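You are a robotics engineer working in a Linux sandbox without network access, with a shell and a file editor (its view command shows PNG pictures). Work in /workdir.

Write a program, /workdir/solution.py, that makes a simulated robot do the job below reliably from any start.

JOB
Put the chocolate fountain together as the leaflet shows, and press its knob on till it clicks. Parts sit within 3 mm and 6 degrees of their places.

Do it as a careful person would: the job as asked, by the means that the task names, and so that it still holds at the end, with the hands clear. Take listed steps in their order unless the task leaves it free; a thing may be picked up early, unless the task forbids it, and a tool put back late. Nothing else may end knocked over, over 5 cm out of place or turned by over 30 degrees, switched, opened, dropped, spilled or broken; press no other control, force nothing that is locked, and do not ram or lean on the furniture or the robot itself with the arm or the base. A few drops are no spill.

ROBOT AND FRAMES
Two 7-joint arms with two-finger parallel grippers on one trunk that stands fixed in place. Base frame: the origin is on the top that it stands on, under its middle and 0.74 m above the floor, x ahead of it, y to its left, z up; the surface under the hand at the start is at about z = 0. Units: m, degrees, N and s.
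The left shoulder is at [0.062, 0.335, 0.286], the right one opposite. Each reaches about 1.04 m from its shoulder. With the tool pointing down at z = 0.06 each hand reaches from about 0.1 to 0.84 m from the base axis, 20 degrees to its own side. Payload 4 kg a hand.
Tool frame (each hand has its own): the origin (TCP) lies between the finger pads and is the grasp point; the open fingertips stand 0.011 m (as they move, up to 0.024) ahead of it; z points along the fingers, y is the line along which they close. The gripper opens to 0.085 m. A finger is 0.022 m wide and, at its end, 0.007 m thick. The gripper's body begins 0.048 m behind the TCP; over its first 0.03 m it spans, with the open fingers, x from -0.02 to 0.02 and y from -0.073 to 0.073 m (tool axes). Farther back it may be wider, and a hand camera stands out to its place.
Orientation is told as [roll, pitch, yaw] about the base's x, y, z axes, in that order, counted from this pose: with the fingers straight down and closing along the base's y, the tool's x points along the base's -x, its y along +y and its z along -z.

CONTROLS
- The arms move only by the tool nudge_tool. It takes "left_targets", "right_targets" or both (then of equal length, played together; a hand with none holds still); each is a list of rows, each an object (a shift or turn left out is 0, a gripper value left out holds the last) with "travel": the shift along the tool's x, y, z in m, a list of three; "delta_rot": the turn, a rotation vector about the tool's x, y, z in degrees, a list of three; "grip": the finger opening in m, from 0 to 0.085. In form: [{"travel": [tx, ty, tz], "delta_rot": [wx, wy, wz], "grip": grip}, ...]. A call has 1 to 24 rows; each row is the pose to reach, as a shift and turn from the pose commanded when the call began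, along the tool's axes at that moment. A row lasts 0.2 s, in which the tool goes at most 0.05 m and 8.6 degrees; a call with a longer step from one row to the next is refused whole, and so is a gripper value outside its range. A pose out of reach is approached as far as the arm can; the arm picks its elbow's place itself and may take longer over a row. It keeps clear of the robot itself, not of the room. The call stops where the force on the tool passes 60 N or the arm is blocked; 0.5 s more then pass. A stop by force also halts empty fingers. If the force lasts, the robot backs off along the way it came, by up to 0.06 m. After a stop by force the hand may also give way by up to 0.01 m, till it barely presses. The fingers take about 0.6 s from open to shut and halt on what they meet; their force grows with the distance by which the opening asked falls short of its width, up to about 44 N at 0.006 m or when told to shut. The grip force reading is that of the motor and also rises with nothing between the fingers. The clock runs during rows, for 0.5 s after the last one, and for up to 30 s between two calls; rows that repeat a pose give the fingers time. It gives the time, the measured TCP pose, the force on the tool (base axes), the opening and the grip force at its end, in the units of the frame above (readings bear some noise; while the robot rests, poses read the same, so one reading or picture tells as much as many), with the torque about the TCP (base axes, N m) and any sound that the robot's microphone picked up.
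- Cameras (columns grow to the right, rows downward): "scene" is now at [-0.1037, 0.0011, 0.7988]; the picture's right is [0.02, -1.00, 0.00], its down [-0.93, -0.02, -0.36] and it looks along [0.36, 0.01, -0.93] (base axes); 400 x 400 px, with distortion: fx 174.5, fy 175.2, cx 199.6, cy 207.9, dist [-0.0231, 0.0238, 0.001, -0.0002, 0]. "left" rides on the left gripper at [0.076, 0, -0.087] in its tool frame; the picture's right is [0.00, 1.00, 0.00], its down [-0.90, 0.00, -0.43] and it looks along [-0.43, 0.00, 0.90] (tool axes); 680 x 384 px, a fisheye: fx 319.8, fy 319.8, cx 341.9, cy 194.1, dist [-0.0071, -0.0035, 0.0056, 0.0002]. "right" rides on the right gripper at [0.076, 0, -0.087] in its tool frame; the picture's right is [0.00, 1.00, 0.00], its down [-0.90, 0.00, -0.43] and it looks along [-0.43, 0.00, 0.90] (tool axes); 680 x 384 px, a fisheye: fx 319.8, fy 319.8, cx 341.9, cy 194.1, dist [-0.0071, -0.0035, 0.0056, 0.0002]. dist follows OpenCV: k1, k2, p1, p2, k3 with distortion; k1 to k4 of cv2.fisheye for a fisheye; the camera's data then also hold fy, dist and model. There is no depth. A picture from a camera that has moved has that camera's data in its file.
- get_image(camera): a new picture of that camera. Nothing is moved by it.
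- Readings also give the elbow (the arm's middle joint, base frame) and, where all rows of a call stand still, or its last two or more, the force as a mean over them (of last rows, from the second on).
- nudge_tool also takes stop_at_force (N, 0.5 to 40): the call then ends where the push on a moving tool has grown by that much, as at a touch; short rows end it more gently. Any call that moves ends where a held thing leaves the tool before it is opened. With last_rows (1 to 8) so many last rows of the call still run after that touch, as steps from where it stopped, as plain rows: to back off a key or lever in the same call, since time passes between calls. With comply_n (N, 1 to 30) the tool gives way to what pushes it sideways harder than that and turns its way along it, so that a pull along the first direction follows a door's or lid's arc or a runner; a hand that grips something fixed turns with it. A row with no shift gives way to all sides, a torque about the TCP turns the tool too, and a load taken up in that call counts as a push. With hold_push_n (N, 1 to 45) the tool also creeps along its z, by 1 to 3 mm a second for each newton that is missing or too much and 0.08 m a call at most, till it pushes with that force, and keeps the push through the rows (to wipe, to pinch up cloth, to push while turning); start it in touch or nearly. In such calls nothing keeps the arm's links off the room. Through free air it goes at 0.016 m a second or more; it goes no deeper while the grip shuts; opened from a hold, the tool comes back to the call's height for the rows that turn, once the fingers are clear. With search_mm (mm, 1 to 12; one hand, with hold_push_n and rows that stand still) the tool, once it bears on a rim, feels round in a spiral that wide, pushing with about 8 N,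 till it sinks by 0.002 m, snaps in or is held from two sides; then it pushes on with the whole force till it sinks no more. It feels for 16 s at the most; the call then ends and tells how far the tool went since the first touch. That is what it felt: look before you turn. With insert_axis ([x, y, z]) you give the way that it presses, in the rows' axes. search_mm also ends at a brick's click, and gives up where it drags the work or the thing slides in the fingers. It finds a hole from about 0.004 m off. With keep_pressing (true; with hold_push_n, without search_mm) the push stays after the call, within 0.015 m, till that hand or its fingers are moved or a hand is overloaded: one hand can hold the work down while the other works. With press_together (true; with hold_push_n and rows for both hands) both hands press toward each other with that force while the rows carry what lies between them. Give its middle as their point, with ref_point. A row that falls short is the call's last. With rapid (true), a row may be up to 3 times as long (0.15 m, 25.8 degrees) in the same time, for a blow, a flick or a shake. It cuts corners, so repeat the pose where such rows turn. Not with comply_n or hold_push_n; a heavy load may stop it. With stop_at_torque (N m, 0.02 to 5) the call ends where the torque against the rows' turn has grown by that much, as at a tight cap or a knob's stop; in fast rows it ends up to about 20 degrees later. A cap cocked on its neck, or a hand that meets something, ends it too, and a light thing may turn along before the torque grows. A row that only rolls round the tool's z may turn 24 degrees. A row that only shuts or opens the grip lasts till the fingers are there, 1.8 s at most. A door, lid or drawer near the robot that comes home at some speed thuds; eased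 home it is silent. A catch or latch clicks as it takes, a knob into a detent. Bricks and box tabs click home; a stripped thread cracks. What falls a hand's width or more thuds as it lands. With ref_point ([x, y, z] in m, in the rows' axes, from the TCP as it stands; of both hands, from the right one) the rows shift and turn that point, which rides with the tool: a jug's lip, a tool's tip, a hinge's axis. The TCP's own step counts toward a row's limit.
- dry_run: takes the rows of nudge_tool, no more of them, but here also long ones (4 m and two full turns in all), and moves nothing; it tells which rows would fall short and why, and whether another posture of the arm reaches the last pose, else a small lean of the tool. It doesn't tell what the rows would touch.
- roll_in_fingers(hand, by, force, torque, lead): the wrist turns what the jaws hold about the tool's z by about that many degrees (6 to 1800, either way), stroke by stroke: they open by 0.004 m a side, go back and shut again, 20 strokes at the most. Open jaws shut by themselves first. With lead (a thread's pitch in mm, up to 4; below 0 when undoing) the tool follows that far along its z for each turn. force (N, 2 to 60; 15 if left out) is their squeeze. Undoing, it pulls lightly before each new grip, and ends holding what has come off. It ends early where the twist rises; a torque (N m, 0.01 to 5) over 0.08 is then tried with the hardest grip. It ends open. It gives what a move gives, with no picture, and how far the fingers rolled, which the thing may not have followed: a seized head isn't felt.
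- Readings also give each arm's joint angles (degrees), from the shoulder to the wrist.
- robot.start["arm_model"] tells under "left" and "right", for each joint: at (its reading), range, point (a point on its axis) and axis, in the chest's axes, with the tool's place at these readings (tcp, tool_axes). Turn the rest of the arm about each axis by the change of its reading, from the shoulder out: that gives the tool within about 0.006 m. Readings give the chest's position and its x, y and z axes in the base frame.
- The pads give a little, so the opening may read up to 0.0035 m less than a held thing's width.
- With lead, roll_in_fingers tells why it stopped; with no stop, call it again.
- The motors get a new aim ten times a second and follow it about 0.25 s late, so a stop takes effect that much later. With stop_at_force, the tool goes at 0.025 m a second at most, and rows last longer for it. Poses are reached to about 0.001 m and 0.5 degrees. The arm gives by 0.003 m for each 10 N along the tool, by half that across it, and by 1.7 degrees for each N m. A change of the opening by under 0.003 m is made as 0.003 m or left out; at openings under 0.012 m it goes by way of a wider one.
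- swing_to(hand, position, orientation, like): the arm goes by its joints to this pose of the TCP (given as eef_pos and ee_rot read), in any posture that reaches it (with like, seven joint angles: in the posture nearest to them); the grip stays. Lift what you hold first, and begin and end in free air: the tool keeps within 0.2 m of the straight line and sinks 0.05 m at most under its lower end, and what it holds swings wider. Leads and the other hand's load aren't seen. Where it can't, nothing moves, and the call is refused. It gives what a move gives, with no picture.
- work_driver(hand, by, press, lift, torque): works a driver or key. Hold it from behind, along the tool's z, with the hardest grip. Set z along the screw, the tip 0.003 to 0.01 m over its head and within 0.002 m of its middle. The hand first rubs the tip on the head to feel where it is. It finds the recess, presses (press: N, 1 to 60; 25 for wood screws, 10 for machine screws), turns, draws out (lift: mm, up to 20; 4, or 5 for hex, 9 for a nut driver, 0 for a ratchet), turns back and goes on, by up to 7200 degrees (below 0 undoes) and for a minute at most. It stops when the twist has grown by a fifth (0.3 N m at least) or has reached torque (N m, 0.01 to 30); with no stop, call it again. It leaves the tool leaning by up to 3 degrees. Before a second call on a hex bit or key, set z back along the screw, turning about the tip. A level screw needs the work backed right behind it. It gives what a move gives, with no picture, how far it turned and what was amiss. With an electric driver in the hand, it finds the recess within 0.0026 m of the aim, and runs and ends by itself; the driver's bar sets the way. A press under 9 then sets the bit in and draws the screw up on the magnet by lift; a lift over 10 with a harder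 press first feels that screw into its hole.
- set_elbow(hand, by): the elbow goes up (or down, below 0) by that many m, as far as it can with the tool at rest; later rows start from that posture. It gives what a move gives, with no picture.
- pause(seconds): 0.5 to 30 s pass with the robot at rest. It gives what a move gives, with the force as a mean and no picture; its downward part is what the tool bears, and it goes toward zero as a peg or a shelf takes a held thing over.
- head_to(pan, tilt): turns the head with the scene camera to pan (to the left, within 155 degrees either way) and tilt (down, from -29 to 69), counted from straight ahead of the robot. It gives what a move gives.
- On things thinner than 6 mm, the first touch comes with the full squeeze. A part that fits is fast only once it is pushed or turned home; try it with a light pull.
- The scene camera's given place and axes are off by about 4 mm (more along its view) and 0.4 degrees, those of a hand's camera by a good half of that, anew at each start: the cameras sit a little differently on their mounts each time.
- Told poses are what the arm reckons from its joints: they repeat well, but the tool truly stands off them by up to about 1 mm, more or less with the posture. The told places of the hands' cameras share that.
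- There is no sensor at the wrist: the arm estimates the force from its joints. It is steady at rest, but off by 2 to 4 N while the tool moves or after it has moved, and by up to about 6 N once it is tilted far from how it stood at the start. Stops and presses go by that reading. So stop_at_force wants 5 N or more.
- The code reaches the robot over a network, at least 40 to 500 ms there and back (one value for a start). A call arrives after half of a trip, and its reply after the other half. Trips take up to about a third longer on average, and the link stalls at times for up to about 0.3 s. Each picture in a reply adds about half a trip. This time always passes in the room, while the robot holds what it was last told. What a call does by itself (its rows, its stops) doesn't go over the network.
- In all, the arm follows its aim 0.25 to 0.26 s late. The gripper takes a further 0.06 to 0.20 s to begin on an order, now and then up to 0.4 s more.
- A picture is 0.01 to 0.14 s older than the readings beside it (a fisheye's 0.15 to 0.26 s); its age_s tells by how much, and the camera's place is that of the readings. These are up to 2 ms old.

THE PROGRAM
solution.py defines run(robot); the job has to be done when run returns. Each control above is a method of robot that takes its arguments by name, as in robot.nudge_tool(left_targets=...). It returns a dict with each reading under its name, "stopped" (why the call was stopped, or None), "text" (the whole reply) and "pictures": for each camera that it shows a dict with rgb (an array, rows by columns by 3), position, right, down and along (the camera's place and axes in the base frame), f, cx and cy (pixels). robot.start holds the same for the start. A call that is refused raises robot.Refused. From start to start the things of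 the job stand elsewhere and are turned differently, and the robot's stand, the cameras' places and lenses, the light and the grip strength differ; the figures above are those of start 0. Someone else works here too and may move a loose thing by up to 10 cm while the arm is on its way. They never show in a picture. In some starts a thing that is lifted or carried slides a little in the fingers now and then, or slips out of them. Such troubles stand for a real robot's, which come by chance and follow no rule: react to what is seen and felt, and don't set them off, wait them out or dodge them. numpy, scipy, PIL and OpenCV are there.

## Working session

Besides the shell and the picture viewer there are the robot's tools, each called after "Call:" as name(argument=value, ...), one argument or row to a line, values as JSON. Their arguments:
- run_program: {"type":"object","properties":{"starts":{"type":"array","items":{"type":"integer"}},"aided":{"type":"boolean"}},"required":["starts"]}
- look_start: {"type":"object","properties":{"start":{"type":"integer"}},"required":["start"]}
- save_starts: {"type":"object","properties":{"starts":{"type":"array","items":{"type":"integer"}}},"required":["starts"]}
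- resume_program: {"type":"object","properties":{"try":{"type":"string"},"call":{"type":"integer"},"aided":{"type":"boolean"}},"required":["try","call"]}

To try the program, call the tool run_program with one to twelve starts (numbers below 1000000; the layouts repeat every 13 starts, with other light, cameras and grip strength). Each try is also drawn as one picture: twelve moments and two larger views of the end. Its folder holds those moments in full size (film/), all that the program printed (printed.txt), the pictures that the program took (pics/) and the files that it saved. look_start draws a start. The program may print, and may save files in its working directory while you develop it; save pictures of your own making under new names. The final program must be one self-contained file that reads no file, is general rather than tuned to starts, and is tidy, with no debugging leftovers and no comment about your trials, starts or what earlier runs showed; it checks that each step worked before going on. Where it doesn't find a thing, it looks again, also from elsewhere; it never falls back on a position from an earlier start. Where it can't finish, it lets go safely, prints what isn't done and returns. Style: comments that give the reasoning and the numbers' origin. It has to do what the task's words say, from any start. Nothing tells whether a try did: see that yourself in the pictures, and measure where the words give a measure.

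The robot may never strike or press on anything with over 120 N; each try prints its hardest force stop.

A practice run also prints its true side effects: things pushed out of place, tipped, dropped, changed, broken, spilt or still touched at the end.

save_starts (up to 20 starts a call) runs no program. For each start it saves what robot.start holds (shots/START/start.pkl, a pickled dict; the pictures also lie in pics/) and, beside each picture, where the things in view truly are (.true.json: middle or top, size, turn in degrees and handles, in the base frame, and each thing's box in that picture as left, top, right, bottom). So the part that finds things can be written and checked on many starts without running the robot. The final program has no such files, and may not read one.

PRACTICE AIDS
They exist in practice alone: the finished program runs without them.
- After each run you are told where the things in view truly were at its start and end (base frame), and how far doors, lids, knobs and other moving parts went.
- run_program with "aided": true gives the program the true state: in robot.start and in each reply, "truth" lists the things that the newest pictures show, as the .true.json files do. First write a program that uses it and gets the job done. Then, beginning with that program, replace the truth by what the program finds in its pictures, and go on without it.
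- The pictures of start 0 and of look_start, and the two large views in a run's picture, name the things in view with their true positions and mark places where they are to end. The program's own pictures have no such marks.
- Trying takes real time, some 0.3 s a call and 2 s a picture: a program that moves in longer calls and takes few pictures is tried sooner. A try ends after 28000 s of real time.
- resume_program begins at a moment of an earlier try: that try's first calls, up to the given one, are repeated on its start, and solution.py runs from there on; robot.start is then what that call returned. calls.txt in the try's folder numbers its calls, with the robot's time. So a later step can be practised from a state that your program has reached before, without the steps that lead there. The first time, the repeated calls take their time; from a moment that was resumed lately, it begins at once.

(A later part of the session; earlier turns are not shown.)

```bash
cd /workdir; cat dev/p_plan.py dev/p_view.py
```

```text
# ---------------------------------------------------------------------------
# Planning: which hand takes a part, from which side, and in which posture
# ---------------------------------------------------------------------------

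ENTRY, LOOK, PICK, LIFT, ACROSS, GATE, HOVER, SEAT = range(8)


@dataclass
class Route:
    """One way to bring a part to a goal."""
    arm: Arm
    part: Part
    goal: np.ndarray        # where the part's foot is to end
    joints: np.ndarray      # the posture to begin in
    poses: np.ndarray       # from ENTRY to SEAT
    merit: float
    stage: int = ENTRY      # the pose that the hand is at or on its way to


def between(poses, length=0.03, turn=6.0):
    """Fills in straight legs between the poses along the first axis."""
    path = [poses[:1]]
    for start, goal in zip(poses[:-1], poses[1:]):
        way = goal - start
        count = max(np.linalg.norm(way[..., :3], axis=-1).max() / length, np.abs(way[..., 3:]).max() / turn)
        path.append(np.linspace(start, goal, 1 + int(np.ceil(count)))[1:])
    return np.concatenate(path)


class Planner:
    BEARINGS = np.arange(0.0, 360.0, 10.0)

    def __init__(self, arms, parts):
        self.arms, self.parts = arms, parts
        self.stack = parts[:1]      # the fountain so far
        self.ground = None          # its height at each place of the table
        self.pegs = np.zeros((0, 5))

    def loose(self):
        return [part for part in self.parts if part not in self.stack and part.at is not None]

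    def tubes(self, without=None):
        found = [part.tubes() for part in self.parts if part.at is not None and part is not without]
        return np.concatenate(found + [self.pegs])

    def other(self, arm):
        return self.arms[arm is self.arms[0]]

    def waypoints(self, part, goal, lean, take, put):
        """The poses from ENTRY to SEAT, for bearings at which to take the part
        and to put it down."""
        clear = max(other.at[2] + other.height for other in self.loose()) + 0.025
        over, aside = clear, 0.0
        if np.allclose(goal[:2], self.stack[0].at[:2]):
            over = max(other.at[2] + other.height for other in self.stack) + 0.02
            # From the gate the camera sees the fountain's top past the part's far
            # edge, and a long part's foot against the table beside the basin.
            aside = 0.105 if part.foot else min(part.radius + 0.035 - lean / 3000, 0.105)
        pick, seat = part.grasp(part.at, take, lean), part.grasp(goal, put, lean)
        hold = pick[..., 2:3] - part.at[2]
        # From 8 cm back along the fingers the part shows in the picture's middle.
        look = shifted(pick, -0.08 * axes_of(pick)[..., 2])
        entry = at_height(look, np.maximum(look[..., 2:3], max(clear, 0.15) + 0.03))
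        hover = at_height(seat, over + hold)
        gate = shifted(hover, -aside * heading(put))
        lift = at_height(pick, clear + hold)
        return np.stack([entry, look, pick, lift, at_height(gate, max(clear, over) + hold), gate, hover, seat])

    def routes(self, arm, part, goal, lean):
        """All routes with one hand and lean that the hand and the arm have room for."""
        things, skin = self.tubes(without=part), hand_points(part.opening)
        poses = self.waypoints(part, goal, lean, self.BEARINGS, self.BEARINGS)
        gaps, usable = [], []
        for legs in (poses[:LIFT], poses[ACROSS:]):
            reach = np.linalg.norm(legs[..., :3] - arm.hand * axes_of(legs)[..., 2] - arm.shoulder, axis=-1)
            near = (reach.min(0) > 0.25) & (reach.max(0) < 0.72)
            gaps.append(np.zeros(len(near)))
            gaps[-1][near] = np.min([hand_gap(pose[near], skin, things) for pose in between(legs[1:], 0.04)], 0)
            usable.append(np.flatnonzero(gaps[-1] > 0.003))
            if not len(usable[-1]):
                return []
        take, put, swivel = (a.ravel() for a in np.meshgrid(*usable, Arm.SWIVELS))
        turn = (self.BEARINGS[put] - self.BEARINGS[take] + 180) % 360 - 180
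        tried = np.flatnonzero(np.abs(turn) <= 110)
        if not len(tried):
            return []
        # Where there is much choice, a sample of it does.
        tried = np.random.default_rng(0).permutation(tried)[:1000]
        take, put, swivel, turn = (a[tried] for a in (take, put, swivel, turn))
        poses = self.waypoints(part, goal, lean, self.BEARINGS[take], self.BEARINGS[take] + turn)
        first = arm.postures(poses[ENTRY], swivel)
        ease = arm.ease_along(first, between(poses, 0.04, 8.0), things, self.other(arm).parked_outline)
        # Room for the arm and the hand counts most (up to 12 mm round the hand),
        # then little turning with the part and little swinging before.
        merit = (np.sqrt(ease.clip(0)) + (np.minimum(gaps[0][take], 0.012) + np.minimum(gaps[1][put], 0.012)) / 0.012
                 - np.abs(turn) / 600 - np.abs(first - arm.joints).max(1) / 600)
        return [Route(arm, part, goal, first[k], poses[:, k], merit[k]) for k in np.flatnonzero(ease > 0)]

    def carry_is_clear(self, route):
        """Whether the hand and the part in it pass everything on the way across,
        by 12 mm or by nearly as much as at the way's ends."""
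        part, pick = route.part, route.poses[PICK]
        load = (ring_points(part.radius, [0.0]) + part.at - pick[:3]) @ axes_of(pick)
        path, things = between(route.poses[LIFT:SEAT], 0.02), self.tubes(without=part)
        return all(gaps.min() > min(0.012, gaps[0] - 0.002, gaps[-1] - 0.002)
                   for gaps in (hand_gap(path, skin, things) for skin in (load, hand_points(part.width))))

    def best_route(self, parts, goal, leans):
        """The best route for one of the parts, or None. A later lean, and a hand
        that has to reach across the fountain, are second choices."""
        choices = [(0.15 * rank + 0.3 * (arm.sign * part.at[1] < 0), arm, part, lean)
                   for rank, lean in enumerate(leans) for arm in self.arms for part in parts]
        best = None
        for penalty, arm, part, lean in sorted(choices, key=lambda choice: choice[0]):
            if best and best.merit > 2.6 - penalty:
                break
            routes = sorted(self.routes(arm, part, goal, lean), key=lambda route: -route.merit)
            clear = itertools.islice(filter(self.carry_is_clear, routes[:40]), 8)
            route = next((route for route in clear if self.way(arm, route.poses[ENTRY], route.joints)), None)
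            if route:
                route.merit -= penalty
                best = route if not best or route.merit > best.merit else best
        return best

    def choose(self, step):
        parts = [part for part in self.loose() if part.name == step.part]
        return self.best_route(parts, self.stack[0].at + step.seat * UP, step.leans)

    def spots(self, part):
        """Flat places to put a part down on, 4 cm apart; those with the most room round them, and near ones, first."""
        def disc(radius):
            return cv2.getStructuringElement(cv2.MORPH_ELLIPSE, (1 + 2 * int(radius / CELL),) * 2)

        flat = ((cv2.erode(self.ground, disc(0.6 * part.radius + 0.01)) > 0)
                | (cv2.dilate(self.ground, disc(part.radius + 0.01)) == 0))
        # Nearer to the robot than the boards' edge, the cameras see a part badly.
        some = np.s_[8::16, 40::16]
        spots = np.stack([*np.meshgrid(TABLE_X, TABLE_Y), self.ground], -1)[some][flat[some]]
        room = gap_to_all(spots, self.tubes(without=part)) - part.radius
        rank = np.linalg.norm(spots - part.at, axis=1) - 4 * np.minimum(room, 0.03 + part.height / 2)
        return [spots[k] for k in np.argsort(rank) if room[k] > 0.008]

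    def helps(self, step, part, spot):
        """Whether the step would have a route if that part stood on that spot."""
        place, part.at = part.at, spot
        route = self.choose(step)
        part.at = place
        return bool(route)

    def detours(self, step):
        """For a step that has no route: parts to move first, each with the spots to try.
        Its own part comes first, then a neighbour that stands in the hand's way.
        If no one move is enough, the neighbours are set farther off one by one."""
        wanted = [part for part in self.loose() if part.name == step.part]
        if not wanted:
            return

        def gap(part, place):
            return np.linalg.norm(place - wanted[0].at) - part.radius

        near = [part for part in self.loose() if part not in wanted and gap(part, part.at) < 0.13]
        near.sort(key=lambda part: gap(part, part.at) - part.height / 2)
        for part in wanted + near:
            if part in wanted or self.helps(step, part, None):
                yield part, (spot for spot in self.spots(part)[:24] if self.helps(step, part, spot))
        for part in near:
            yield part, (spot for spot in self.spots(part) if gap(part, spot) > gap(part, part.at) + 0.03)

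    def detour(self, step):
        for part, spots in self.detours(step):
            for spot in itertools.islice(spots, 4):
                route = self.best_route([part], spot, (0, -15, 15, -30, 30, -45, -60))
                if route:
                    return route
        return None

    # -- ways for an empty hand

    def swing_is_clear(self, arm, start, goal):
        """A swing turns all joints evenly. The hand gets 2 cm of room on it, also
        over parts that may stand anywhere."""
        path = np.linspace(start, goal, 2 + int(np.abs(goal - start).max() / 4))
        things = self.tubes()
        floor = 0.03 + max([0.03] + [part.height for part in self.parts if part.at is None])
        tcp, tool, _, _ = arm.chain(path)
        points = tcp[:, None] + hand_points(WIDE_OPEN)[::4] @ np.swapaxes(tool, 1, 2)
        return (points[..., 2].min() > floor and gap_to_all(points, things).min() > 0.02
                and arm.ease(path[1:], things, self.other(arm).parked_outline).min() > 0)

    def lifts(self, arm, pose, joints):
        """A pose, and those straight over it that the arm can rise to, each with its posture."""
        for _ in range(4):
            yield pose, joints
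            pose = shifted(pose, 0.06 * UP)
            joints = arm.follow(joints[None], pose[None], 4)[0]
            if arm.ease(joints[None], self.tubes(), self.other(arm).parked_outline, pose[None])[0] <= 0:
                return

    def way(self, arm, pose, joints):
        """The legs that take the hand to a pose in a given posture, or none: up as
        far as needed, a swing (or two, by way of its parking place), and down again.
        A leg is a pose, and the posture if it is swung to."""
        for (start, first), (goal, last) in itertools.product(self.lifts(arm, arm.pose, arm.joints),
                                                              self.lifts(arm, pose, joints)):
            for swings in ([(goal, last)], [(arm.park, arm.parked), (goal, last)]):
                postures = [first] + [posture for _, posture in swings]
                if all(self.swing_is_clear(arm, a, b) for a, b in zip(postures, postures[1:])):
                    return [(start, None), *swings, (pose, None)]
        return []

    def way_near(self, arm, pose):
        """The same in whatever posture suits, and to a higher pose if the fountain is too near."""
        for rise in (0.0, 0.05, 0.10):
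            poses = np.tile(shifted(pose, rise * UP), (len(Arm.SWIVELS), 1))
            joints = arm.postures(poses, np.array(Arm.SWIVELS))
            ease = arm.ease(joints, self.tubes(), self.other(arm).parked_outline, poses)
            for k in np.argsort(np.abs(joints - arm.joints).max(1) / 300 - ease):
                fits = ease[k] > 0 and self.swing_is_clear(arm, joints[k], joints[k])
                way = self.way(arm, poses[k], joints[k]) if fits else []
                if way:
                    return way
        return []


# ---------------------------------------------------------------------------
# Pictures from the hands' cameras
# ---------------------------------------------------------------------------

class View:
    """One picture, with where it was taken from."""

    def __init__(self, arm, picture):
        self.arm, self.picture = arm, picture
        self.told_position = np.array(picture['position'])
        self.told_axes = Rotation.from_matrix([picture['right'], picture['down'], picture['along']])
        # In the logarithm an edge is as strong in shade as in light; the 12
        # keeps the grain of the darkest parts down.
        self.image = np.log(np.asarray(picture['rgb'], np.float32) + 12)
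        self.image -= np.percentile(self.image[..., 1], 90)
        rows, columns = np.indices(self.image.shape[:2])
        inside = np.hypot(columns - picture['cx'], rows - picture['cy']) < picture['f']
        self.free = inside.astype(np.float32)
        for box in finger_boxes(arm.width):
            self.hide(arm.position + box_points(*box, pitch=0.03) @ arm.axes.T)

    def camera(self, mount=None):
        """The camera's place and axes, given how it is shifted and turned on its mount."""
        mount = self.arm.mount if mount is None else mount
        return (self.told_position + self.told_axes.inv().apply(mount[:3]),
                (Rotation.from_rotvec(-mount[3:]) * self.told_axes).as_matrix())

    def project(self, points, mount=None):
        position, axes = self.camera(mount)
        seen, lens = (points - position) @ axes.T, self.picture
        off_axis = np.hypot(seen[..., 0], seen[..., 1]) + 1e-9
        angle = np.arctan2(off_axis, seen[..., 2])
        bent = angle * np.polyval(np.float32([*lens['dist'][::-1], 1]), np.minimum(angle, 1.2) ** 2)
        return seen[..., :2] * (bent / off_axis)[..., None] * [lens['f'], lens['fy']] + [lens['cx'], lens['cy']]

    def hide(self, points):
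        """Masks what lies behind the convex body round these points."""
        hull = cv2.convexHull(self.project(points).round().astype(np.int32))
        cv2.fillConvexPoly(self.free, hull, 0)
        cv2.polylines(self.free, [hull], True, 0, 5)

    def without(self, bodies):
        """The same picture with these convex bodies masked."""
        view = copy.copy(self)
        view.free = self.free.copy()
        for points in bodies:
            view.hide(points)
        return view

    def flat(self, xs, ys, z):
        """The picture as it falls on a level plane, and where that is in sight."""
        where = self.project(np.stack(np.broadcast_arrays(xs, ys[:, None], z), -1)).astype(np.float32)
        return (cv2.remap(self.image, where, None, cv2.INTER_LINEAR, borderMode=cv2.BORDER_REPLICATE),
                cv2.remap(self.free, where, None, cv2.INTER_LINEAR))


# ---------------------------------------------------------------------------
# Finding parts. Seen on a level plane at a mark's height, the mark is a true
# circle of known size, so one correlation tries it at every place of a grid.
# ---------------------------------------------------------------------------

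# A part in plain sight bears out 0.2 to 0.6 of its marks, an empty place under 0.1.
SEEN = 0.12


def ring_weights(offsets, inner, outer):
    """Weights that average over a ring; the offsets from its middle are complex numbers, in cells."""
    ring = np.clip(np.minimum(np.abs(offsets) - inner, outer - np.abs(offsets)) + 0.5, 0, 1)
    return ring / ring.sum()


def correlate(values, weights):
    return cv2.matchTemplate(np.float32(values), np.float32(weights), cv2.TM_CCORR)


def edge_evidence(image, free, blur, line, normal):
    """How much of a line lies on edges that run its way, and how much of it is in sight."""
    image = cv2.GaussianBlur(image, (0, 0), blur)
    dx, dy = (cv2.Sobel(image, cv2.CV_32F, *way, ksize=1) * blur for way in ((1, 0), (0, 1)))
    xx, yy, xy = (cv2.transform(a * b, np.ones((1, 3))) for a, b in ((dx, dx), (dy, dy), (dx, dy)))
    # Any clear edge counts alike, whichever side is the brighter, since steel
    # mirrors what is round it. Steps of under about 10 % fade out with the grain.
    weight = free / (2 * cv2.GaussianBlur(xx + yy, (0, 0), 2 * blur) + 0.01)
    found = correlate(np.dstack([(xx - yy) * weight, 2 * xy * weight]),
                      np.dstack([line * np.cos(2 * normal), line * np.sin(2 * normal)]))
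    return np.array([found, correlate(free, line)])


def spot_evidence(tone, free, disc, surround):
    """How clearly a disc's tone stands out from its surround, against the
    unevenness of both, and how much of the disc is in sight."""
    means, unevenness = [], 0.03 ** 2
    for weights in (surround, disc):
        seen, total, squares = (correlate(free * tone ** power, weights) for power in range(3))
        means.append(total / (seen + 1e-3))
        unevenness = unevenness + np.abs(squares / (seen + 1e-3) - means[-1] ** 2)
    step = means[1] - means[0]
    return np.array([seen * step / np.sqrt(step ** 2 + 16 * unevenness), seen])


def evidence(view, mark, xs, ys, z):
    """For a part with its foot at each place of a grid: how much of one mark
    the picture bears out, and how much of it is in sight."""
    pitch = xs[1] - xs[0]
    radii, height = np.array(mark.radii) / 1000 / pitch, z + mark.height / 1000
    to_camera = view.told_position - [xs.mean(), ys.mean(), height]
    # A pixel's width at that distance decides how fine a detail is worth taking.
    blur = max(0.7 * np.linalg.norm(to_camera) / view.picture['f'] / pitch, 0.6)
    pad = int(radii.max() + 3 + 4 * blur)
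    image, free = view.flat(*(ticks[0] + pitch * np.arange(-pad, len(ticks) + pad) for ticks in (xs, ys)), height)
    offsets = np.arange(-pad, pad + 1) + 1j * np.arange(-pad, pad + 1)[:, None]
    if mark.tone:
        tone = mark.tone(cv2.GaussianBlur(image, (0, 0), 1.5 * blur))
        return spot_evidence(tone, free, ring_weights(offsets, -1, radii[0]), ring_weights(offsets, *radii[1:]))
    line = np.mean([ring_weights(offsets, radius - 0.5, radius + 0.5) for radius in radii], 0)
    if mark.near_half:
        line *= 2 * (offsets.real * to_camera[0] + offsets.imag * to_camera[1] > 0)
    return edge_evidence(image, free, blur, line, np.angle(offsets))


def ticks_round(centre, reach, pitch):
    steps = np.arange(-np.ceil(reach / pitch), np.ceil(reach / pitch) + 1)
    return centre[0] + pitch * steps, centre[1] + pitch * steps


def peak(score, xs, ys):
    """The best place, to a fraction of a cell, and its score."""
    row, column = np.unravel_index(np.argmax(score), score.shape)
    place = []
    for line, k, ticks in ((score[row], column, xs), (score[:, column], row, ys)):
        a, b, c = line[k - 1:k + 2] if 0 < k < len(line) - 1 else (0, 1, 0)
        place.append(ticks[k] + (ticks[1] - ticks[0]) * 0.5 * (a - c) / min(a - 2 * b + c, -1e-9))
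    return np.array(place), score[row, column]


def match(views, marks, xs, ys, z, slack=0.0):
    """The share of a part's marks that the views bear out, for each place of a
    grid. Each view may be off by the slack. What is hardly in sight counts little."""
    cells = 1 + 2 * int(round(slack / (xs[1] - xs[0])))
    found = np.zeros((len(marks), len(ys), len(xs)))
    seen = found + 0.25 * np.sqrt(len(views))
    for view in views:
        # Farther than 0.25 m to its side, a camera sees things too slantwise.
        rows = np.abs(ys - view.told_position[1]) < 0.25
        for k, mark in enumerate(marks if rows.any() else []):
            more, in_sight = evidence(view, mark, xs, ys[rows], z)
            found[k, rows] += cv2.dilate(more, np.ones((cells, cells)))
            seen[k, rows] += in_sight
    # By the roots, a part with all its marks beats one that shares a few clear ones with it.
    return np.sqrt((found / seen).clip(0)).mean(0) ** 2


def settle(views, marks, near, reach=0.007, slack=0.0):
    """Where a part's foot fits best round a guess, and how well."""
    xs, ys = ticks_round(near, reach, 0.0007)
    place, score = peak(match(views, marks, xs, ys, near[2], slack), xs, ys)
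    return np.r_[place, near[2]], score


def offset(views, marks, expected, reach=0.007, least=SEEN):
    """How far a part stands from where it is expected, or None if it isn't there.
    A camera tells only the line that it lies on; the nearest point of that is taken."""
    place, score = settle(views, marks, expected, reach)
    sight = place + marks[0].height / 1000 * UP - views[-1].told_position
    off = place - expected
    off -= sight * (off @ sight) / (sight @ sight)
    return off * [1, 1, 0] if score > least else None


def map_ground(views):
    """The height of the ground at each place of the table: the wood, or one of the
    two slate boards (0.23 x 0.31 m), which are a third as bright in red."""
    def inside(x, y, angle):
        turned = (x + 1j * y[:, None]) * np.exp(-1j * angle)
        return np.minimum(0.115 - np.abs(turned.real), 0.155 - np.abs(turned.imag))

    # What stands up falls elsewhere in each view, so the views' median shows the ground.
    images, free = map(np.array, zip(*(view.flat(TABLE_X, TABLE_Y, BOARD) for view in views)))
    red = np.ma.median(np.ma.masked_where(free < 0.9, images[..., 0]), 0).filled(0)
    angles, steps = np.radians(np.arange(-90, 90, 2)), CELL * np.arange(-85, 86)
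    # A board's outline has a dark strip along its inside and a bright one along its outside.
    strips = [-np.sign(depth) * (np.abs(depth) < 0.01) for depth in (inside(steps, steps, a) for a in angles)]
    fits = np.array([cv2.filter2D(red, -1, np.float32(weights)) for weights in strips])
    ground = np.zeros(red.shape)
    for side in (TABLE_Y < 0, TABLE_Y > 0):
        k, row, column = np.unravel_index(np.argmax(fits * side[:, None]), fits.shape)
        ground[inside(TABLE_X - TABLE_X[column], TABLE_Y - TABLE_Y[row], angles[k]) > 0] = BOARD
    return ground


def search(views, part, ground, others, slack):
    """Where on the table a part fits best, clear of the others, and how well."""
    def room(x, y):
        """A tier's skirt can reach 8 mm over a lower part."""
        return np.all([np.hypot(x - other.at[0], y - other.at[1]) > other.radius + part.radius - 0.008
                       for other in others], 0)

    finds, views = [], [view.without([other.at + other.hull for other in others]) for view in views]
    score = sum(match(views, part.marks, TABLE_X, TABLE_Y, z, 0.002) * (ground == z) for z in np.unique(ground))
    score *= room(TABLE_X, TABLE_Y[:, None])
    for _ in range(4):
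        place, _ = peak(score, TABLE_X, TABLE_Y)
        place, fit = settle(views, part.marks, np.r_[place, ground.flat[np.argmax(score)]], slack=slack)
        score[np.hypot(TABLE_X - place[0], TABLE_Y[:, None] - place[1]) < 0.014] = 0
        finds.append((place, fit * room(*place[:2])))
    return max(finds, key=lambda find: find[1])


def calibrate(arms, views, parts):
    """Finds how the cameras sit on their mounts: so that all views agree on
    where the parts stand. Left alone, they differ by up to 5 mm."""
    parts = [part for part in parts if part.radius > 0.012]
    middles = np.array([np.mean([mark.height for mark in part.marks]) / 1000 * UP for part in parts])
    likely = np.tile([0.002, 0.002, 0.004, *np.radians([0.22] * 3)], len(arms))

    def unpack(values):
        places = np.array([part.at for part in parts])
        places[:, :2] += 0.001 * values[len(likely):].reshape(-1, 2)
        return dict(zip(arms, (values[:len(likely)] * likely).reshape(-1, 6))), places

    def misses(values):
        mounts, places = unpack(values)
        pixels = [view.project((places + middles)[seen], mounts[view.arm]) - where for view, seen, where in sightings]
        return np.concatenate([np.concatenate(pixels).ravel() / 0.4, values[:len(likely)], values[len(likely):] / 10])

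    for reach in (0.007, 0.004, 0.003):
        sightings = []
        for view in views:
            places, scores = map(np.array, zip(*(settle([view], part.marks, part.at, reach) for part in parts)))
            sightings.append((view, scores > 0.25, view.project(places + middles)[scores > 0.25]))
        guess = np.r_[np.concatenate([arm.mount for arm in arms]) / likely, np.zeros(2 * len(parts))]
        fit = least_squares(misses, guess, loss='soft_l1')
        mounts, places = unpack(fit.x)
        for arm in arms:
            arm.mount = mounts[arm]
        for part, place in zip(parts, places):
            part.at = place
```

```bash
cd /workdir; cat dev/p_dev.py dev/build.sh dev/v24.py dev/v27.py dev/fin.py dev/st2.py dev/shots.py; ls runs runs/012_start36 | head -100
```

```text
import pickle, sys
np.set_printoptions(suppress=True, linewidth=200, precision=1)
TRUE = {'base': 'chocolate fountain base', 'seal': 'orange seal ring', 'basin': 'fountain basin', 'auger': 'auger', 'column': 'fountain column',
        'spacer': 'spacer ring', 'large tier': 'large tier', 'middle tier': 'middle tier', 'small tier': 'small tier', 'crown': 'fountain crown', 'knob': 'auger knob'}
class D: n = 0; step = 'none'; route = None; truth = []; t = 0; seen = {}; f = open('log.txt', 'w'); job = None
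def log(*a): print('t%.0f' % D.t, *a, file=D.f, flush=True)
def things(reply):
    t = reply.get('truth') or []
    return t['things'] if isinstance(t, dict) else t
def wrap(cls, name):
    def deco(fn):
        old = getattr(cls, name) if isinstance(cls, type) else cls[name]
        new = lambda *a, **k: fn(old, *a, **k)
        if isinstance(cls, type): setattr(cls, name, staticmethod(new) if isinstance(cls.__dict__[name], staticmethod) else new)
        else: cls[name] = new
    return deco
@wrap(Arm, 'read')
def _(old, s, reply):
    old(s, reply); D.t = reply['t']
    extra = [l[:160] for l in reply['text'].split('\n') if l.startswith('heard')]
    if s.stopped or extra: log('   ', s.side[0], s.position * 1000, 'F', s.force, 'w', s.width, (s.stopped or '')[:70], extra)
@wrap(Arm, 'look')
def _(old, s):
    s.read(s.robot.pause(seconds=0.5))
    o = s.robot.get_image(camera=s.side); d = dict(o['pictures'][s.side]); D.truth = things(o)
    tag = 'survey' if D.route is None else D.step.replace(' ', '') + '_' + 'entry look pick lift across gate hover seat'.split()[D.route.stage]
    d.update(tcp=s.position.copy(), Rt=s.axes.copy(), w=s.width, side=s.side, truth=D.truth, pose=s.pose.copy(), mount=s.mount.copy())
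    pickle.dump(d, open('shot_%03d_%s.pkl' % (D.n, tag), 'wb')); D.n += 1; D.tag = '%03d_%s' % (D.n - 1, tag)
    for name in {x['name'] for x in D.truth}:
        now = [x for x in D.truth if x['name'] == name]
        D.seen[name] = now if name != 'spacer ring' or D.route is not None else D.seen.get(name, []) + now
    return o['pictures'][s.side]
def true_err(part, place):
    c = [(np.array(x['centre']) - part.height / 2 * UP, x.get('tilt')) for x in D.seen.get(TRUE[part.name], [])]
    if not c: return ''
    at, tilt = min(c, key=lambda a: np.linalg.norm(a[0] - place))
    return 'err %s%s' % ((place - at) * 1000, ' tilt %s' % tilt if tilt else '')
@wrap(globals(), 'offset')
def _(old, views, marks, expected, reach=0.007, **k):
    off = old(views, marks, expected, reach, **k); place, score = settle(views, marks, expected, reach)
    part = next((p for p in D.job.parts if marks[0] is p.marks[0]), D.route.part)
    log('  ', D.tag, part.name, 'score %.2f' % score, 'off', None if off is None else off[:2] * 1000, true_err(part, expected + (0 if off is None else off)))
    return off
@wrap(globals(), 'search')
def _(old, views, part, *a, **k):
    r = old(views, part, *a, **k)
    log('   search', part.name, r[0] * 1000, 'score %.2f' % r[1], true_err(part, r[0]))
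    return r
@wrap(Job, 'survey')
def _(old, s, *a):
    D.job = s; D.route = None; D.seen = {}; log('SURVEY', a); n = D.n; old(s, *a); log('  views', D.n - n, [np.r_[x.mount[:3] * 1000, np.degrees(x.mount[3:])] for x in s.arms])
@wrap(Job, 'bring')
def _(old, s, r, *a):
    D.route = r
    if r: D.step = r.part.name; log(D.step.upper(), r.arm.side, 'merit %.2f' % r.merit, r.poses[PICK] * [1000, 1000, 1000, 1, 1], r.poses[SEAT, 3:], 'to', r.goal * 1000)
    return old(s, r, *a)
@wrap(Job, 'lower')
def _(old, arm, pose):
    r = old(arm, pose); log('   short %.1f' % (r * 1000)); return r
@wrap(Arm, 'grip')
def _(old, s, w):
    old(s, w)
    if w < 0.0415 and w != 0.04: log('   grip', s.width, s.squeeze)
@wrap(Arm, 'feel_for_hole')
def _(old, s):
    old(s); log('   FELT', s.position * 1000)
_print = print
def print(*a, **k):
    if 'file' not in k:
        _print('t%.0f ==' % D.t, *a, file=D.f, flush=True)
        if str(a[0]).endswith(' is on.'): return
    _print(*a, **k)
#!/bin/bash
cd /workdir; : > solution.py; for k in "$@"; do cat dev/p_$k.py >> solution.py; done; python3 -m py_compile solution.py && wc -l solution.py
import pickle,glob,sys,time
exec(''.join(open('dev/p_%s.py'%k).read() for k in ('head','motion','parts','plan','view','job')))
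from PIL import Image
class A: pass
def load(run,first=0,n=10):
    vs=[]
    for f in sorted(glob.glob(run+'/shot_*survey*'))[first:first+n]:
        d=pickle.load(open(f,'rb')); a=A(); a.width,a.position,a.axes,a.mount=d['w'],d['tcp'],d['Rt'],d['mount']; v=View(a,d); vs.append(v)
    return vs
if __name__=='__main__':
    xs,ys=np.arange(0.04,0.46,0.0025),np.arange(-0.52,0.52,0.0025); rows=[]
    for run in sys.argv[1:]:
        vs=load(run); im,fr=map(np.array,zip(*(v.flat(xs,ys,.01) for v in vs)))
        im[fr<.9]=np.nan; med=np.nan_to_num(np.nanmedian(im,0),nan=-3)
        a=(np.exp(med)*200).clip(0,255); c=((med[...,2]-med[...,0])*200+150).clip(0,255)
        rows.append(np.concatenate([a,np.dstack([c]*3)],1).transpose(1,0,2)[::-1,::-1])
    Image.fromarray(np.concatenate(rows,1).astype(np.uint8)).save('pics/s.png')
# gate pictures: auger tip / column top as seen, against the base's true axis; and the held part
exec(open('dev/v24.py').read().rsplit("\nif __name__",1)[0])
P={p.name:p for p in fountain_parts()}; R={}
TRUE={'spacer':'spacer ring','large tier':'large tier','middle tier':'middle tier','small tier':'small tier','crown':'fountain crown','knob':'auger knob'}
def view(f):
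    d=pickle.load(open(f,'rb')); a=A(); a.width,a.position,a.axes,a.mount=d['w'],d['tcp'],d['Rt'],d['mount']; return View(a,d),d
for run in sorted(glob.glob('runs/01[12]_*')):
    fs=sorted(glob.glob(run+'/shot_*')); T={}
    for f in fs:
        d=pickle.load(open(f,'rb'))
        for x in d['truth']: T[x['name']]=np.array(x['centre'])
        n=[k for k in TRUE if f.endswith(k.replace(' ','')+'_gate.pkl')]
        if not n: continue
        v,d=view(f); p=P[n[0]]; pose=d['pose']; hang=-p.grasp(np.zeros(3),pose[3],pose[4])[:3]; h=heading(pose[3])[:2]; M=np.array([h,[-h[1],h[0]]])
        v=v.without([d['tcp']+hang+p.hull]); at=np.r_[T['chocolate fountain base'][:2],.094]; out=[]
        for marks,ref in((P['auger'].marks[:2],T['auger']),(P['column'].marks,T['fountain column'])):
            o=offset([v],marks,at); sc=settle([v],marks,at)[1]; out+=[*(M@o[:2]*1000 if o is not None else (9,9)),sc]
        R.setdefault((n[0],round(pose[4])),[]).append(out)
np.set_printoptions(precision=2,suppress=True,linewidth=200)
for k,r in R.items(): r=np.array(r); print(k,len(r),'auger mean',r.mean(0)[:2],'sd',r.std(0)[:2],'max',np.abs(r[:,:2]).max().round(1),'score min %.2f'%r[:,2].min(),'| col',r.mean(0)[3:5],r.std(0)[3:5],'%.2f'%r[:,5].min())
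# offsets (mm) of the parts from the base's axis, from the truth of the last pictures (aided runs)
import pickle,glob,sys,numpy as np
for run in sorted(sum([glob.glob('runs/%s_*'%r) for r in sys.argv[1:]],[])):
    fs=sorted(glob.glob(run+'/shot_*')); 
    if not any('knob_hover' in f for f in fs): continue
    T={}; col=[]
    for f in fs:
        t=pickle.load(open(f,'rb'))['truth']
        for x in t: T[x['name']]=x
        b=T.get('chocolate fountain base'); c=[x for x in t if x['name']=='fountain column']
        if 'hover' in f and c and b and c[0]['centre'][2]<.181 and c[0]['centre'][2]>.177: col.append('%d,%d'%tuple(np.round(1000*(np.array(c[0]['centre'])-b['centre'])[:2])))
    b=np.array(T['chocolate fountain base']['centre'])
    print(run[5:].replace('start',''),' '.join('%s %d,%d/%s'%(n.split()[-1][:3] if 'tier' not in n else n[:3],*np.round(1000*(T[n]['centre']-b)[:2]),T[n].get('tilt',0)) for n in('fountain basin','auger','large tier','small tier','fountain crown')),'| col',*col)
# aim errors (estimate - truth) at gate and hover, along / across the hand's bearing
import re,glob,sys,numpy as np
R={}
for run in sorted(sum([glob.glob('runs/%s_*'%r) for r in sys.argv[1:]],[])):
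    k=0; g=None
    for l in open(run+'/log.txt'):
        if 'is on.' in l: k+=1
        m=re.match(r't\d+ [A-Z ]+ (left|right) merit .*?\] .*?\[(.*?)\]',l)
        if m: b,lean=map(float,m[2].split()); h=np.array([np.cos(np.radians(b)),np.sin(np.radians(b))]); M=np.array([h,[-h[1],h[0]]]); g=None
        m=re.search(r'_(gate|hover) .* off \[(.*?)\] err \[(.*?)\]',l)
        if m:
            off=M@np.array(m[2].split(),float); e=np.array(m[3].split(),float); ez=e[2]; e=M@e[:2]
            if m[1]=='gate': g=np.r_[off,e]
            elif g is not None: R.setdefault(k,[]).append(np.r_[g,off,e,g[2:]-e,ez,lean])
np.set_printoptions(precision=1,suppress=True,linewidth=200,floatmode='fixed')
print('step n | gate off, gate err, hover off, hover err, NET, ez, lean (mean / sd)')
for k,r in sorted(R.items()): r=np.array(r); print(k,len(r),r.mean(0),r.std(0)[[2,3,6,7,8,9]])
import sys,pickle,glob,os,re; sys.path.insert(0,'dev')
from cam import *
def files(run,pat): return [f for f in sorted(glob.glob(f'runs/{run}*/shot_*.pkl')) if re.search(pat,os.path.basename(f))]
def sh(run,name): 
    f=(glob.glob(f'runs/{run}*/shot_{name}.pkl') or files(run,name))[0]
    return pickle.load(open(f,'rb'))
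def sheet(fs,out,cols=3,scale=1.0,gamma=1.0,crop=None):
    ims=[]
    for f in fs:
        im=pickle.load(open(f,'rb'))['rgb']
        if crop: im=im[crop[1]:crop[3],crop[0]:crop[2]]
        im=cv2.resize(np.ascontiguousarray(im),None,fx=scale,fy=scale,interpolation=cv2.INTER_CUBIC if scale>1 else cv2.INTER_AREA)
        im=(255*(im/255.)**gamma).astype(np.uint8)
        cv2.putText(im,f.split('/')[1][:3]+os.path.basename(f)[4:-4],(4,14),0,0.5,(255,255,0),1); ims.append(im)
    save(vcat([hcat(ims[i:i+cols]) for i in range(0,len(ims),cols)]),out)
if __name__=='__main__':
    crop=tuple(map(int,os.environ['CROP'].split(','))) if 'CROP' in os.environ else None
    sheet([f for r in sys.argv[1].split(',') for f in files(r,sys.argv[4])],'pics/s.png',int(sys.argv[2]),float(sys.argv[3]),float(os.environ.get('G',1)),crop)
runs:
002_start0
003_start0
004_start0
005_start0
006_start1
007_start0
007_start2
007_start3
007_start8
008_start10
008_start11
008_start12
008_start13
008_start14
008_start15
008_start16
008_start4
008_start5
008_start6
008_start7
008_start9
009_start0
009_start10
009_start11
009_start12
009_start13
009_start16
009_start2
009_start3
009_start5
009_start7
009_start8
009_start9
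010_start0
010_start11
010_start12
010_start16
010_start2
010_start7
010_start8
010_start9
011_start17
011_start18
011_start19
011_start20
011_start21
011_start22
011_start23
011_start24
011_start25
011_start26
011_start27
011_start28
012_start29
012_start30
012_start31
012_start32
012_start33
012_start34
012_start35
012_start36
012_start37
012_start38
012_start39
012_start40

runs/012_start36:
calls.txt
film
film.png
log.txt
pics
printed.txt
shot_000_survey.pkl
shot_001_survey.pkl
shot_002_survey.pkl
shot_003_survey.pkl
shot_004_survey.pkl
shot_005_survey.pkl
shot_006_survey.pkl
shot_007_survey.pkl
shot_008_survey.pkl
shot_009_survey.pkl
shot_010_seal_look.pkl
shot_011_seal_pick.pkl
shot_012_seal_pick.pkl
shot_013_seal_gate.pkl
shot_014_seal_hover.pkl
shot_015_basin_look.pkl
shot_016_basin_pick.pkl
shot_017_basin_pick.pkl
shot_018_basin_gate.pkl
shot_019_basin_hover.pkl
shot_020_auger_look.pkl
shot_021_survey.pkl
shot_022_survey.pkl
shot_023_survey.pkl
shot_024_survey.pkl
shot_025_survey.pkl
```

```bash
cd /workdir; export OMP_NUM_THREADS=1 OPENBLAS_NUM_THREADS=1; python3 dev/fin.py 010 011 012; python3 dev/st2.py 010 011 012; grep -v search runs/011_start18/log.txt | tail -90 | cut -c1-170
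```

```text
010_0 bas -1,0/0 aug -1,0/0 lar -1,0/0 sma -1,1/0 cro -2,1/0 | col -1,0 -1,1 -1,1 -1,1 -1,1 -1,1 -1,1 -1,1
010_11 bas 0,1/0 aug 0,0/0 lar -1,2/0 sma 0,1/0 cro 0,1/0 | col 0,1 0,1 0,1 0,1 0,1 0,1 0,1 0,1
010_12 bas 1,0/0 aug 1,0/0 lar -1,1/0 sma 0,1/0 cro 0,1/0 | col 1,-1 0,0 0,0 0,0 0,0 0,0 0,0 0,0
010_16 bas -1,0/0 aug 0,0/0 lar -2,1/0 sma -2,1/0 cro -1,1/0 | col -1,0 -1,0 -2,0 -1,1 -2,1 -1,1 -1,1 -1,1
010_2 bas 0,1/0 aug 0,0/0 lar -1,2/0 sma 0,3/0 cro -1,2/0 | col 0,1 -1,1 0,1 0,1 0,2 0,2 0,2 0,2
010_7 bas 0,1/0 aug 0,0/0 lar -1,2/0 sma -1,2/0 cro -1,1/0 | col -1,1 0,1 0,1 0,1 0,1 0,1 0,1 0,1
010_8 bas -1,0/0 aug 0,1/0 lar -1,1/0 sma -2,1/0 cro -2,2/0 | col -1,1 -1,1 -1,1 -1,1 -1,1 -1,1 -1,1 -1,1
011_17 bas 0,0/0 aug 0,0/0 lar -1,1/0 sma 0,1/0 cro -1,1/0 | col -1,0 -1,0 -1,0 -1,1 -1,1 -1,1 -1,1 -1,1
011_18 bas 0,1/0 aug 0,0/0 lar -1,2/0 sma 0,3/0 cro -1,3/0 | col 0,1 0,2 0,2 0,2 0,2 0,2 0,2 0,2
011_20 bas 0,0/0 aug 0,0/0 lar 0,1/0 sma 0,1/0 cro 0,0/0 | col 1,-1 0,0 0,0 0,0 0,0 0,0 0,0 0,0
011_21 bas 0,0/0 aug 0,0/0 lar -1,0/0 sma -2,0/0 cro -2,0/0 | col 0,0 0,0 -1,0 -1,0 -1,0 -1,0 -1,0 -1,0
011_22 bas 0,0/0 aug 0,0/0 lar -1,1/0 sma 0,1/0 cro -1,1/0 | col 0,0 0,0 -1,0 -1,0 -1,0 -1,0 -1,0 -1,0
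011_23 bas -1,1/0 aug 0,0/0 lar -2,0/0 sma -1,1/0 cro -2,1/0 | col -1,1 -1,1 -1,1 -1,1 -1,1 -1,1 -1,1 -1,1
011_24 bas -1,0/0 aug 0,0/0 lar -1,2/0 sma -1,2/0 cro 0,1/0 | col 0,0 -1,0 -1,1 -1,1 -1,1 -1,1 -1,1 -1,1
011_26 bas 0,1/0 aug 0,0/0 lar -1,2/0 sma 0,2/0 cro 0,2/0 | col 0,1 0,1 0,1 0,1 0,1 0,1 0,1 0,1
011_27 bas -1,-1/0 aug 0,0/0 lar -2,1/0 sma -2,0/0 cro -2,0/0 | col -1,-1 -1,0 -1,0 -1,0 -1,0 -1,0 -1,0 -1,0
011_28 bas 0,0/0 aug 0,0/0 lar -1,1/0 sma -2,2/0 cro -1,2/0 | col -1,1 -1,1 -2,5 -1,1 -1,1 -1,1 -1,2 -1,1
012_31 bas 0,-1/0 aug 0,0/0 lar -1,0/0 sma 0,0/0 cro 0,-1/0 | col 0,-1 0,-1 -1,0 -1,0 -1,0 -1,0 -1,0 0,0
012_36 bas 0,1/0 aug 0,1/0 lar 0,2/0 sma -1,4/0 cro -1,4/0 | col 0,0 -1,2 0,2 -1,2 -1,2 -1,2 -1,2 -1,2
t209    023_column_look column score 0.42 off [ 0.  -0.5] err [0.6 0.1 0. ]
t212    024_column_pick column score 0.33 off [-0.4 -0.1] err [ 0.1 -0.1  0. ]
t216    025_column_pick column score 0.30 off [-0.5  0.1] err [0.  0.2 0. ]
t217    grip 0.0319 24.8
t222    026_column_gate basin score 0.34 off [0.4 0.5] err [0.8 1.7 0. ]
t225    027_column_hover column score 0.48 off [0.4 1.8] err [0.2 1.5 0. ]
t239     l [191.5  12.4 263. ] F [ 1.1  0.1 -0.1] w 0.0319 stopped in row 18 (left hand): the force on the tool changed by as muc []
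t239    short 0.4
t244 == The column is on.
t244 SPACER right merit 1.54 [ 161.8 -226.1   38.7  130.   -56. ] [120. -56.] to [190.4  13.2 112. ]
t260    028_spacer_look spacer score 0.41 off [-0.4 -0.7] err [ 0.4 -0.8 -0. ]
t263    029_spacer_pick spacer score 0.47 off [ 0.4 -0.1] err [ 0.9 -0.9 -0. ]
t266    030_spacer_pick spacer score 0.52 off [ 0.5 -0. ] err [ 0.9 -0.8 -0. ]
t268    grip 0.0408 25.1
t273    031_spacer_gate column score 0.40 off [ 0.  -0.6] err [ 0.5 -0.4  0. ]
t276    032_spacer_hover spacer score 0.42 off [ 0.4 -0.4] err [ 1.8 -0.7  0. ]
t289     r [194.5   5.4 140.8] F [ 0.4 -1.2  3.1] w 0.0408 stopped in row 16 (right hand): the force on the tool changed by as mu []
t289    short 0.1
t293 == The spacer is on.
t293 LARGE TIER right merit 2.03 [ 288.7 -195.7   51.7  120.   -56. ] [120. -56.] to [190.4  13.2 122. ]
t302    033_largetier_look large tier score 0.48 off [-0.6 -0.9] err [ 0.5 -0.7 -0. ]
t304    034_largetier_pick large tier score 0.40 off [ 0.1 -0.2] err [ 0.7 -0.9 -0. ]
t308    035_largetier_pick large tier score 0.35 off [ 0.3 -0.4] err [ 0.8 -1.1 -0. ]
t310    grip 0.0403 24.7
t315    036_largetier_gate column score 0.33 off [-0.2 -0. ] err [ 0.2 -0.8  0. ]
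t318    037_largetier_hover large tier score 0.35 off [0.1 0.1] err [ 0.3 -0.8  0. ]
t331     r [194.5   5.5 163.4] F [ 0.  -1.9  1.5] w 0.0403 stopped in row 15 (right hand): the force on the tool changed by as mu []
t331    short -0.3
t334 == The large tier is on.
t334 SPACER right merit 2.45 [ 162.8 -156.8   39.9  150.   -50. ] [120. -50.] to [190.4  13.2 158. ]
t342    038_spacer_look spacer score 0.43 off [ 0.5 -1.2] err [ 1.  -0.8 -0. ]
t344    039_spacer_pick spacer score 0.49 off [ 0.2 -0.1] err [ 1.2 -0.9 -0. ]
t348    040_spacer_pick spacer score 0.55 off [ 0.3 -0. ] err [ 1.3 -0.8 -0. ]
t350    grip 0.0403 25.1
t355    041_spacer_gate column score 0.40 off [0.  0.1] err [ 0.4 -0.7  0. ]
t357    042_spacer_hover spacer score 0.50 off [0.4 0.3] err [ 0.8 -0.4  0. ]
t368     r [194.3   5.3 187.5] F [ 0.7 -1.9  2.2] w 0.0403 stopped in row 18 (right hand): the force on the tool changed by as mu []
t368    short -0.4
t371 == The spacer is on.
t371 MIDDLE TIER right merit 2.33 [ 299.8 -323.8   54.3  130.   -40. ] [110. -40.] to [190.4  13.2 168. ]
t378    043_middletier_look middle tier score 0.49 off [ 0.4 -0.4] err [ 0.7 -0.7 -0. ]
t380    044_middletier_pick middle tier score 0.54 off [-0.  0.] err [ 0.7 -0.6 -0. ]
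t384    045_middletier_pick middle tier score 0.48 off [ 0.2 -0.2] err [ 0.8 -0.9 -0. ]
t386    grip 0.0408 24.6
t391    046_middletier_gate column score 0.44 off [-0. -0.] err [ 0.4 -0.8  0. ]
t394    047_middletier_hover middle tier score 0.41 off [-0. -0.] err [ 1.4 -0.8  0. ]
t404     r [192.8   7.1 212.8] F [-1.  -2.   2.6] w 0.0408 stopped in row 18 (right hand): the force on the tool changed by as mu []
t404    short 0.5
t408 == The middle tier is on.
t408 SPACER right merit 1.45 [ 161.2 -280.7   41.3  220.   -40. ] [120. -40.] to [190.4  13.2 204. ]
t420    048_spacer_look spacer score 0.49 off [0.5 0.2] err [ 1.2 -0.1 -0. ]
t422    049_spacer_pick spacer score 0.55 off [-0.1  0.2] err [ 1.1  0.1 -0. ]
t426    050_spacer_pick spacer score 0.56 off [0.1 0.3] err [ 1.3  0.3 -0. ]
t428    grip 0.0408 25.2
t435    051_spacer_gate column score 0.36 off [-0.   0.7] err [ 0.4 -0.1  0. ]
t437    052_spacer_hover spacer score 0.57 off [0.2 0.2] err [ 0.5 -0.9  0. ]
t445     r [194.1   7.5 235.1] F [ 1.4 -0.7  2.1] w 0.0408 stopped in row 13 (right hand): the force on the tool changed by as mu []
t445    short -0.2
t448 == The spacer is on.
t448 SMALL TIER right merit 2.60 [ 234.9 -390.4   54.3  180.   -40. ] [110. -40.] to [190.4  13.2 214. ]
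t456    053_smalltier_look small tier score 0.52 off [0.1 0.1] err [ 0.8 -0.3 -0. ]
t459    054_smalltier_pick small tier score 0.47 off [0.2 0. ] err [ 1.  -0.3 -0. ]
t462    055_smalltier_pick small tier score 0.34 off [ 0.4 -0.2] err [ 1.3 -0.5 -0. ]
t464    grip 0.0408 24.5
t470    056_smalltier_gate column score 0.45 off [-0.1  0.6] err [ 0.3 -0.3  0. ]
t473    057_smalltier_hover small tier score 0.31 off [ 0.1 -0.3] err [ 1.4 -0.5  0. ]
t481     r [192.9   7.8 258.6] F [-0.1 -2.5  2.3] w 0.0408 stopped in row 12 (right hand): the force on the tool changed by as mu []
t481    short 0.3
t484 == The small tier is on.
t484 CROWN right merit 2.72 [ 160.1 -355.    44.2  160.   -40. ] [120. -40.] to [190.4  13.2 250. ]
t490    058_crown_look crown score 0.47 off [ 0.6 -0.3] err [ 0.7 -0.4  0. ]
t493    059_crown_pick crown score 0.51 off [0.2 0.1] err [ 0.9 -0.4  0. ]
t496    060_crown_pick crown score 0.53 off [ 0.4 -0.1] err [ 1.1 -0.5  0. ]
t498    grip 0.0557 24.7
t504    061_crown_gate column score 0.38 off [0.2 1.1] err [0.6 0.3 0. ]
t506    062_crown_hover crown score 0.33 off [ 0.2 -0.2] err [ 0.8 -0.9  0. ]
t511     r [192.6  10.8 283.9] F [-0.5 -1.4  2.2] w 0.0557 stopped in row 16 (right hand): the force on the tool changed by as mu []
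t511    short -0.3
t514 == The crown is on.
t514 KNOB right merit 2.23 [ 217.4 -291.9   47.3  160.   -35. ] [120. -35.] to [190.4  13.2 272. ]
t524    063_knob_look knob score 0.39 off [ 1.4 -0.1] err [ 1.9 -1.5  0. ]
t527    064_knob_pick knob score 0.39 off [-0.4  0.9] err [ 1.4 -0.6  0. ]
t530    065_knob_pick knob score 0.41 off [-0.4  0.2] err [ 1.5 -1.2  0. ]
t532    grip 0.0216 25.0
t537    066_knob_gate auger score 0.41 off [ 0.2 -1.1] err [0.6 0.1 0. ]
t539    067_knob_hover knob score 0.49 off [-0.7  1.7] err [ 0.9 -0.2  0. ]
t543     r [195.6   4.5 310.5] F [ 0.6 -1.3  2.9] w 0.0216 stopped in row 10 (right hand): the force on the tool changed by as mu []
t543    short 1.2
t546     r [195.6   4.8 309.4] F [-0.6 -0.9  2.3] w 0.0216 stopped in row 9 (right hand): the force on the tool changed by as muc ['heard: snap']
t549 == The knob is on.Traceback (most recent call last):
  File "/workdir/dev/st2.py", line 12, in <module>
    off=M@np.array(m[2].split(),float); e=np.array(m[3].split(),float); ez=e[2]; e=M@e[:2]
        ^
NameError: name 'M' is not defined. Did you mean: 'm'?
```

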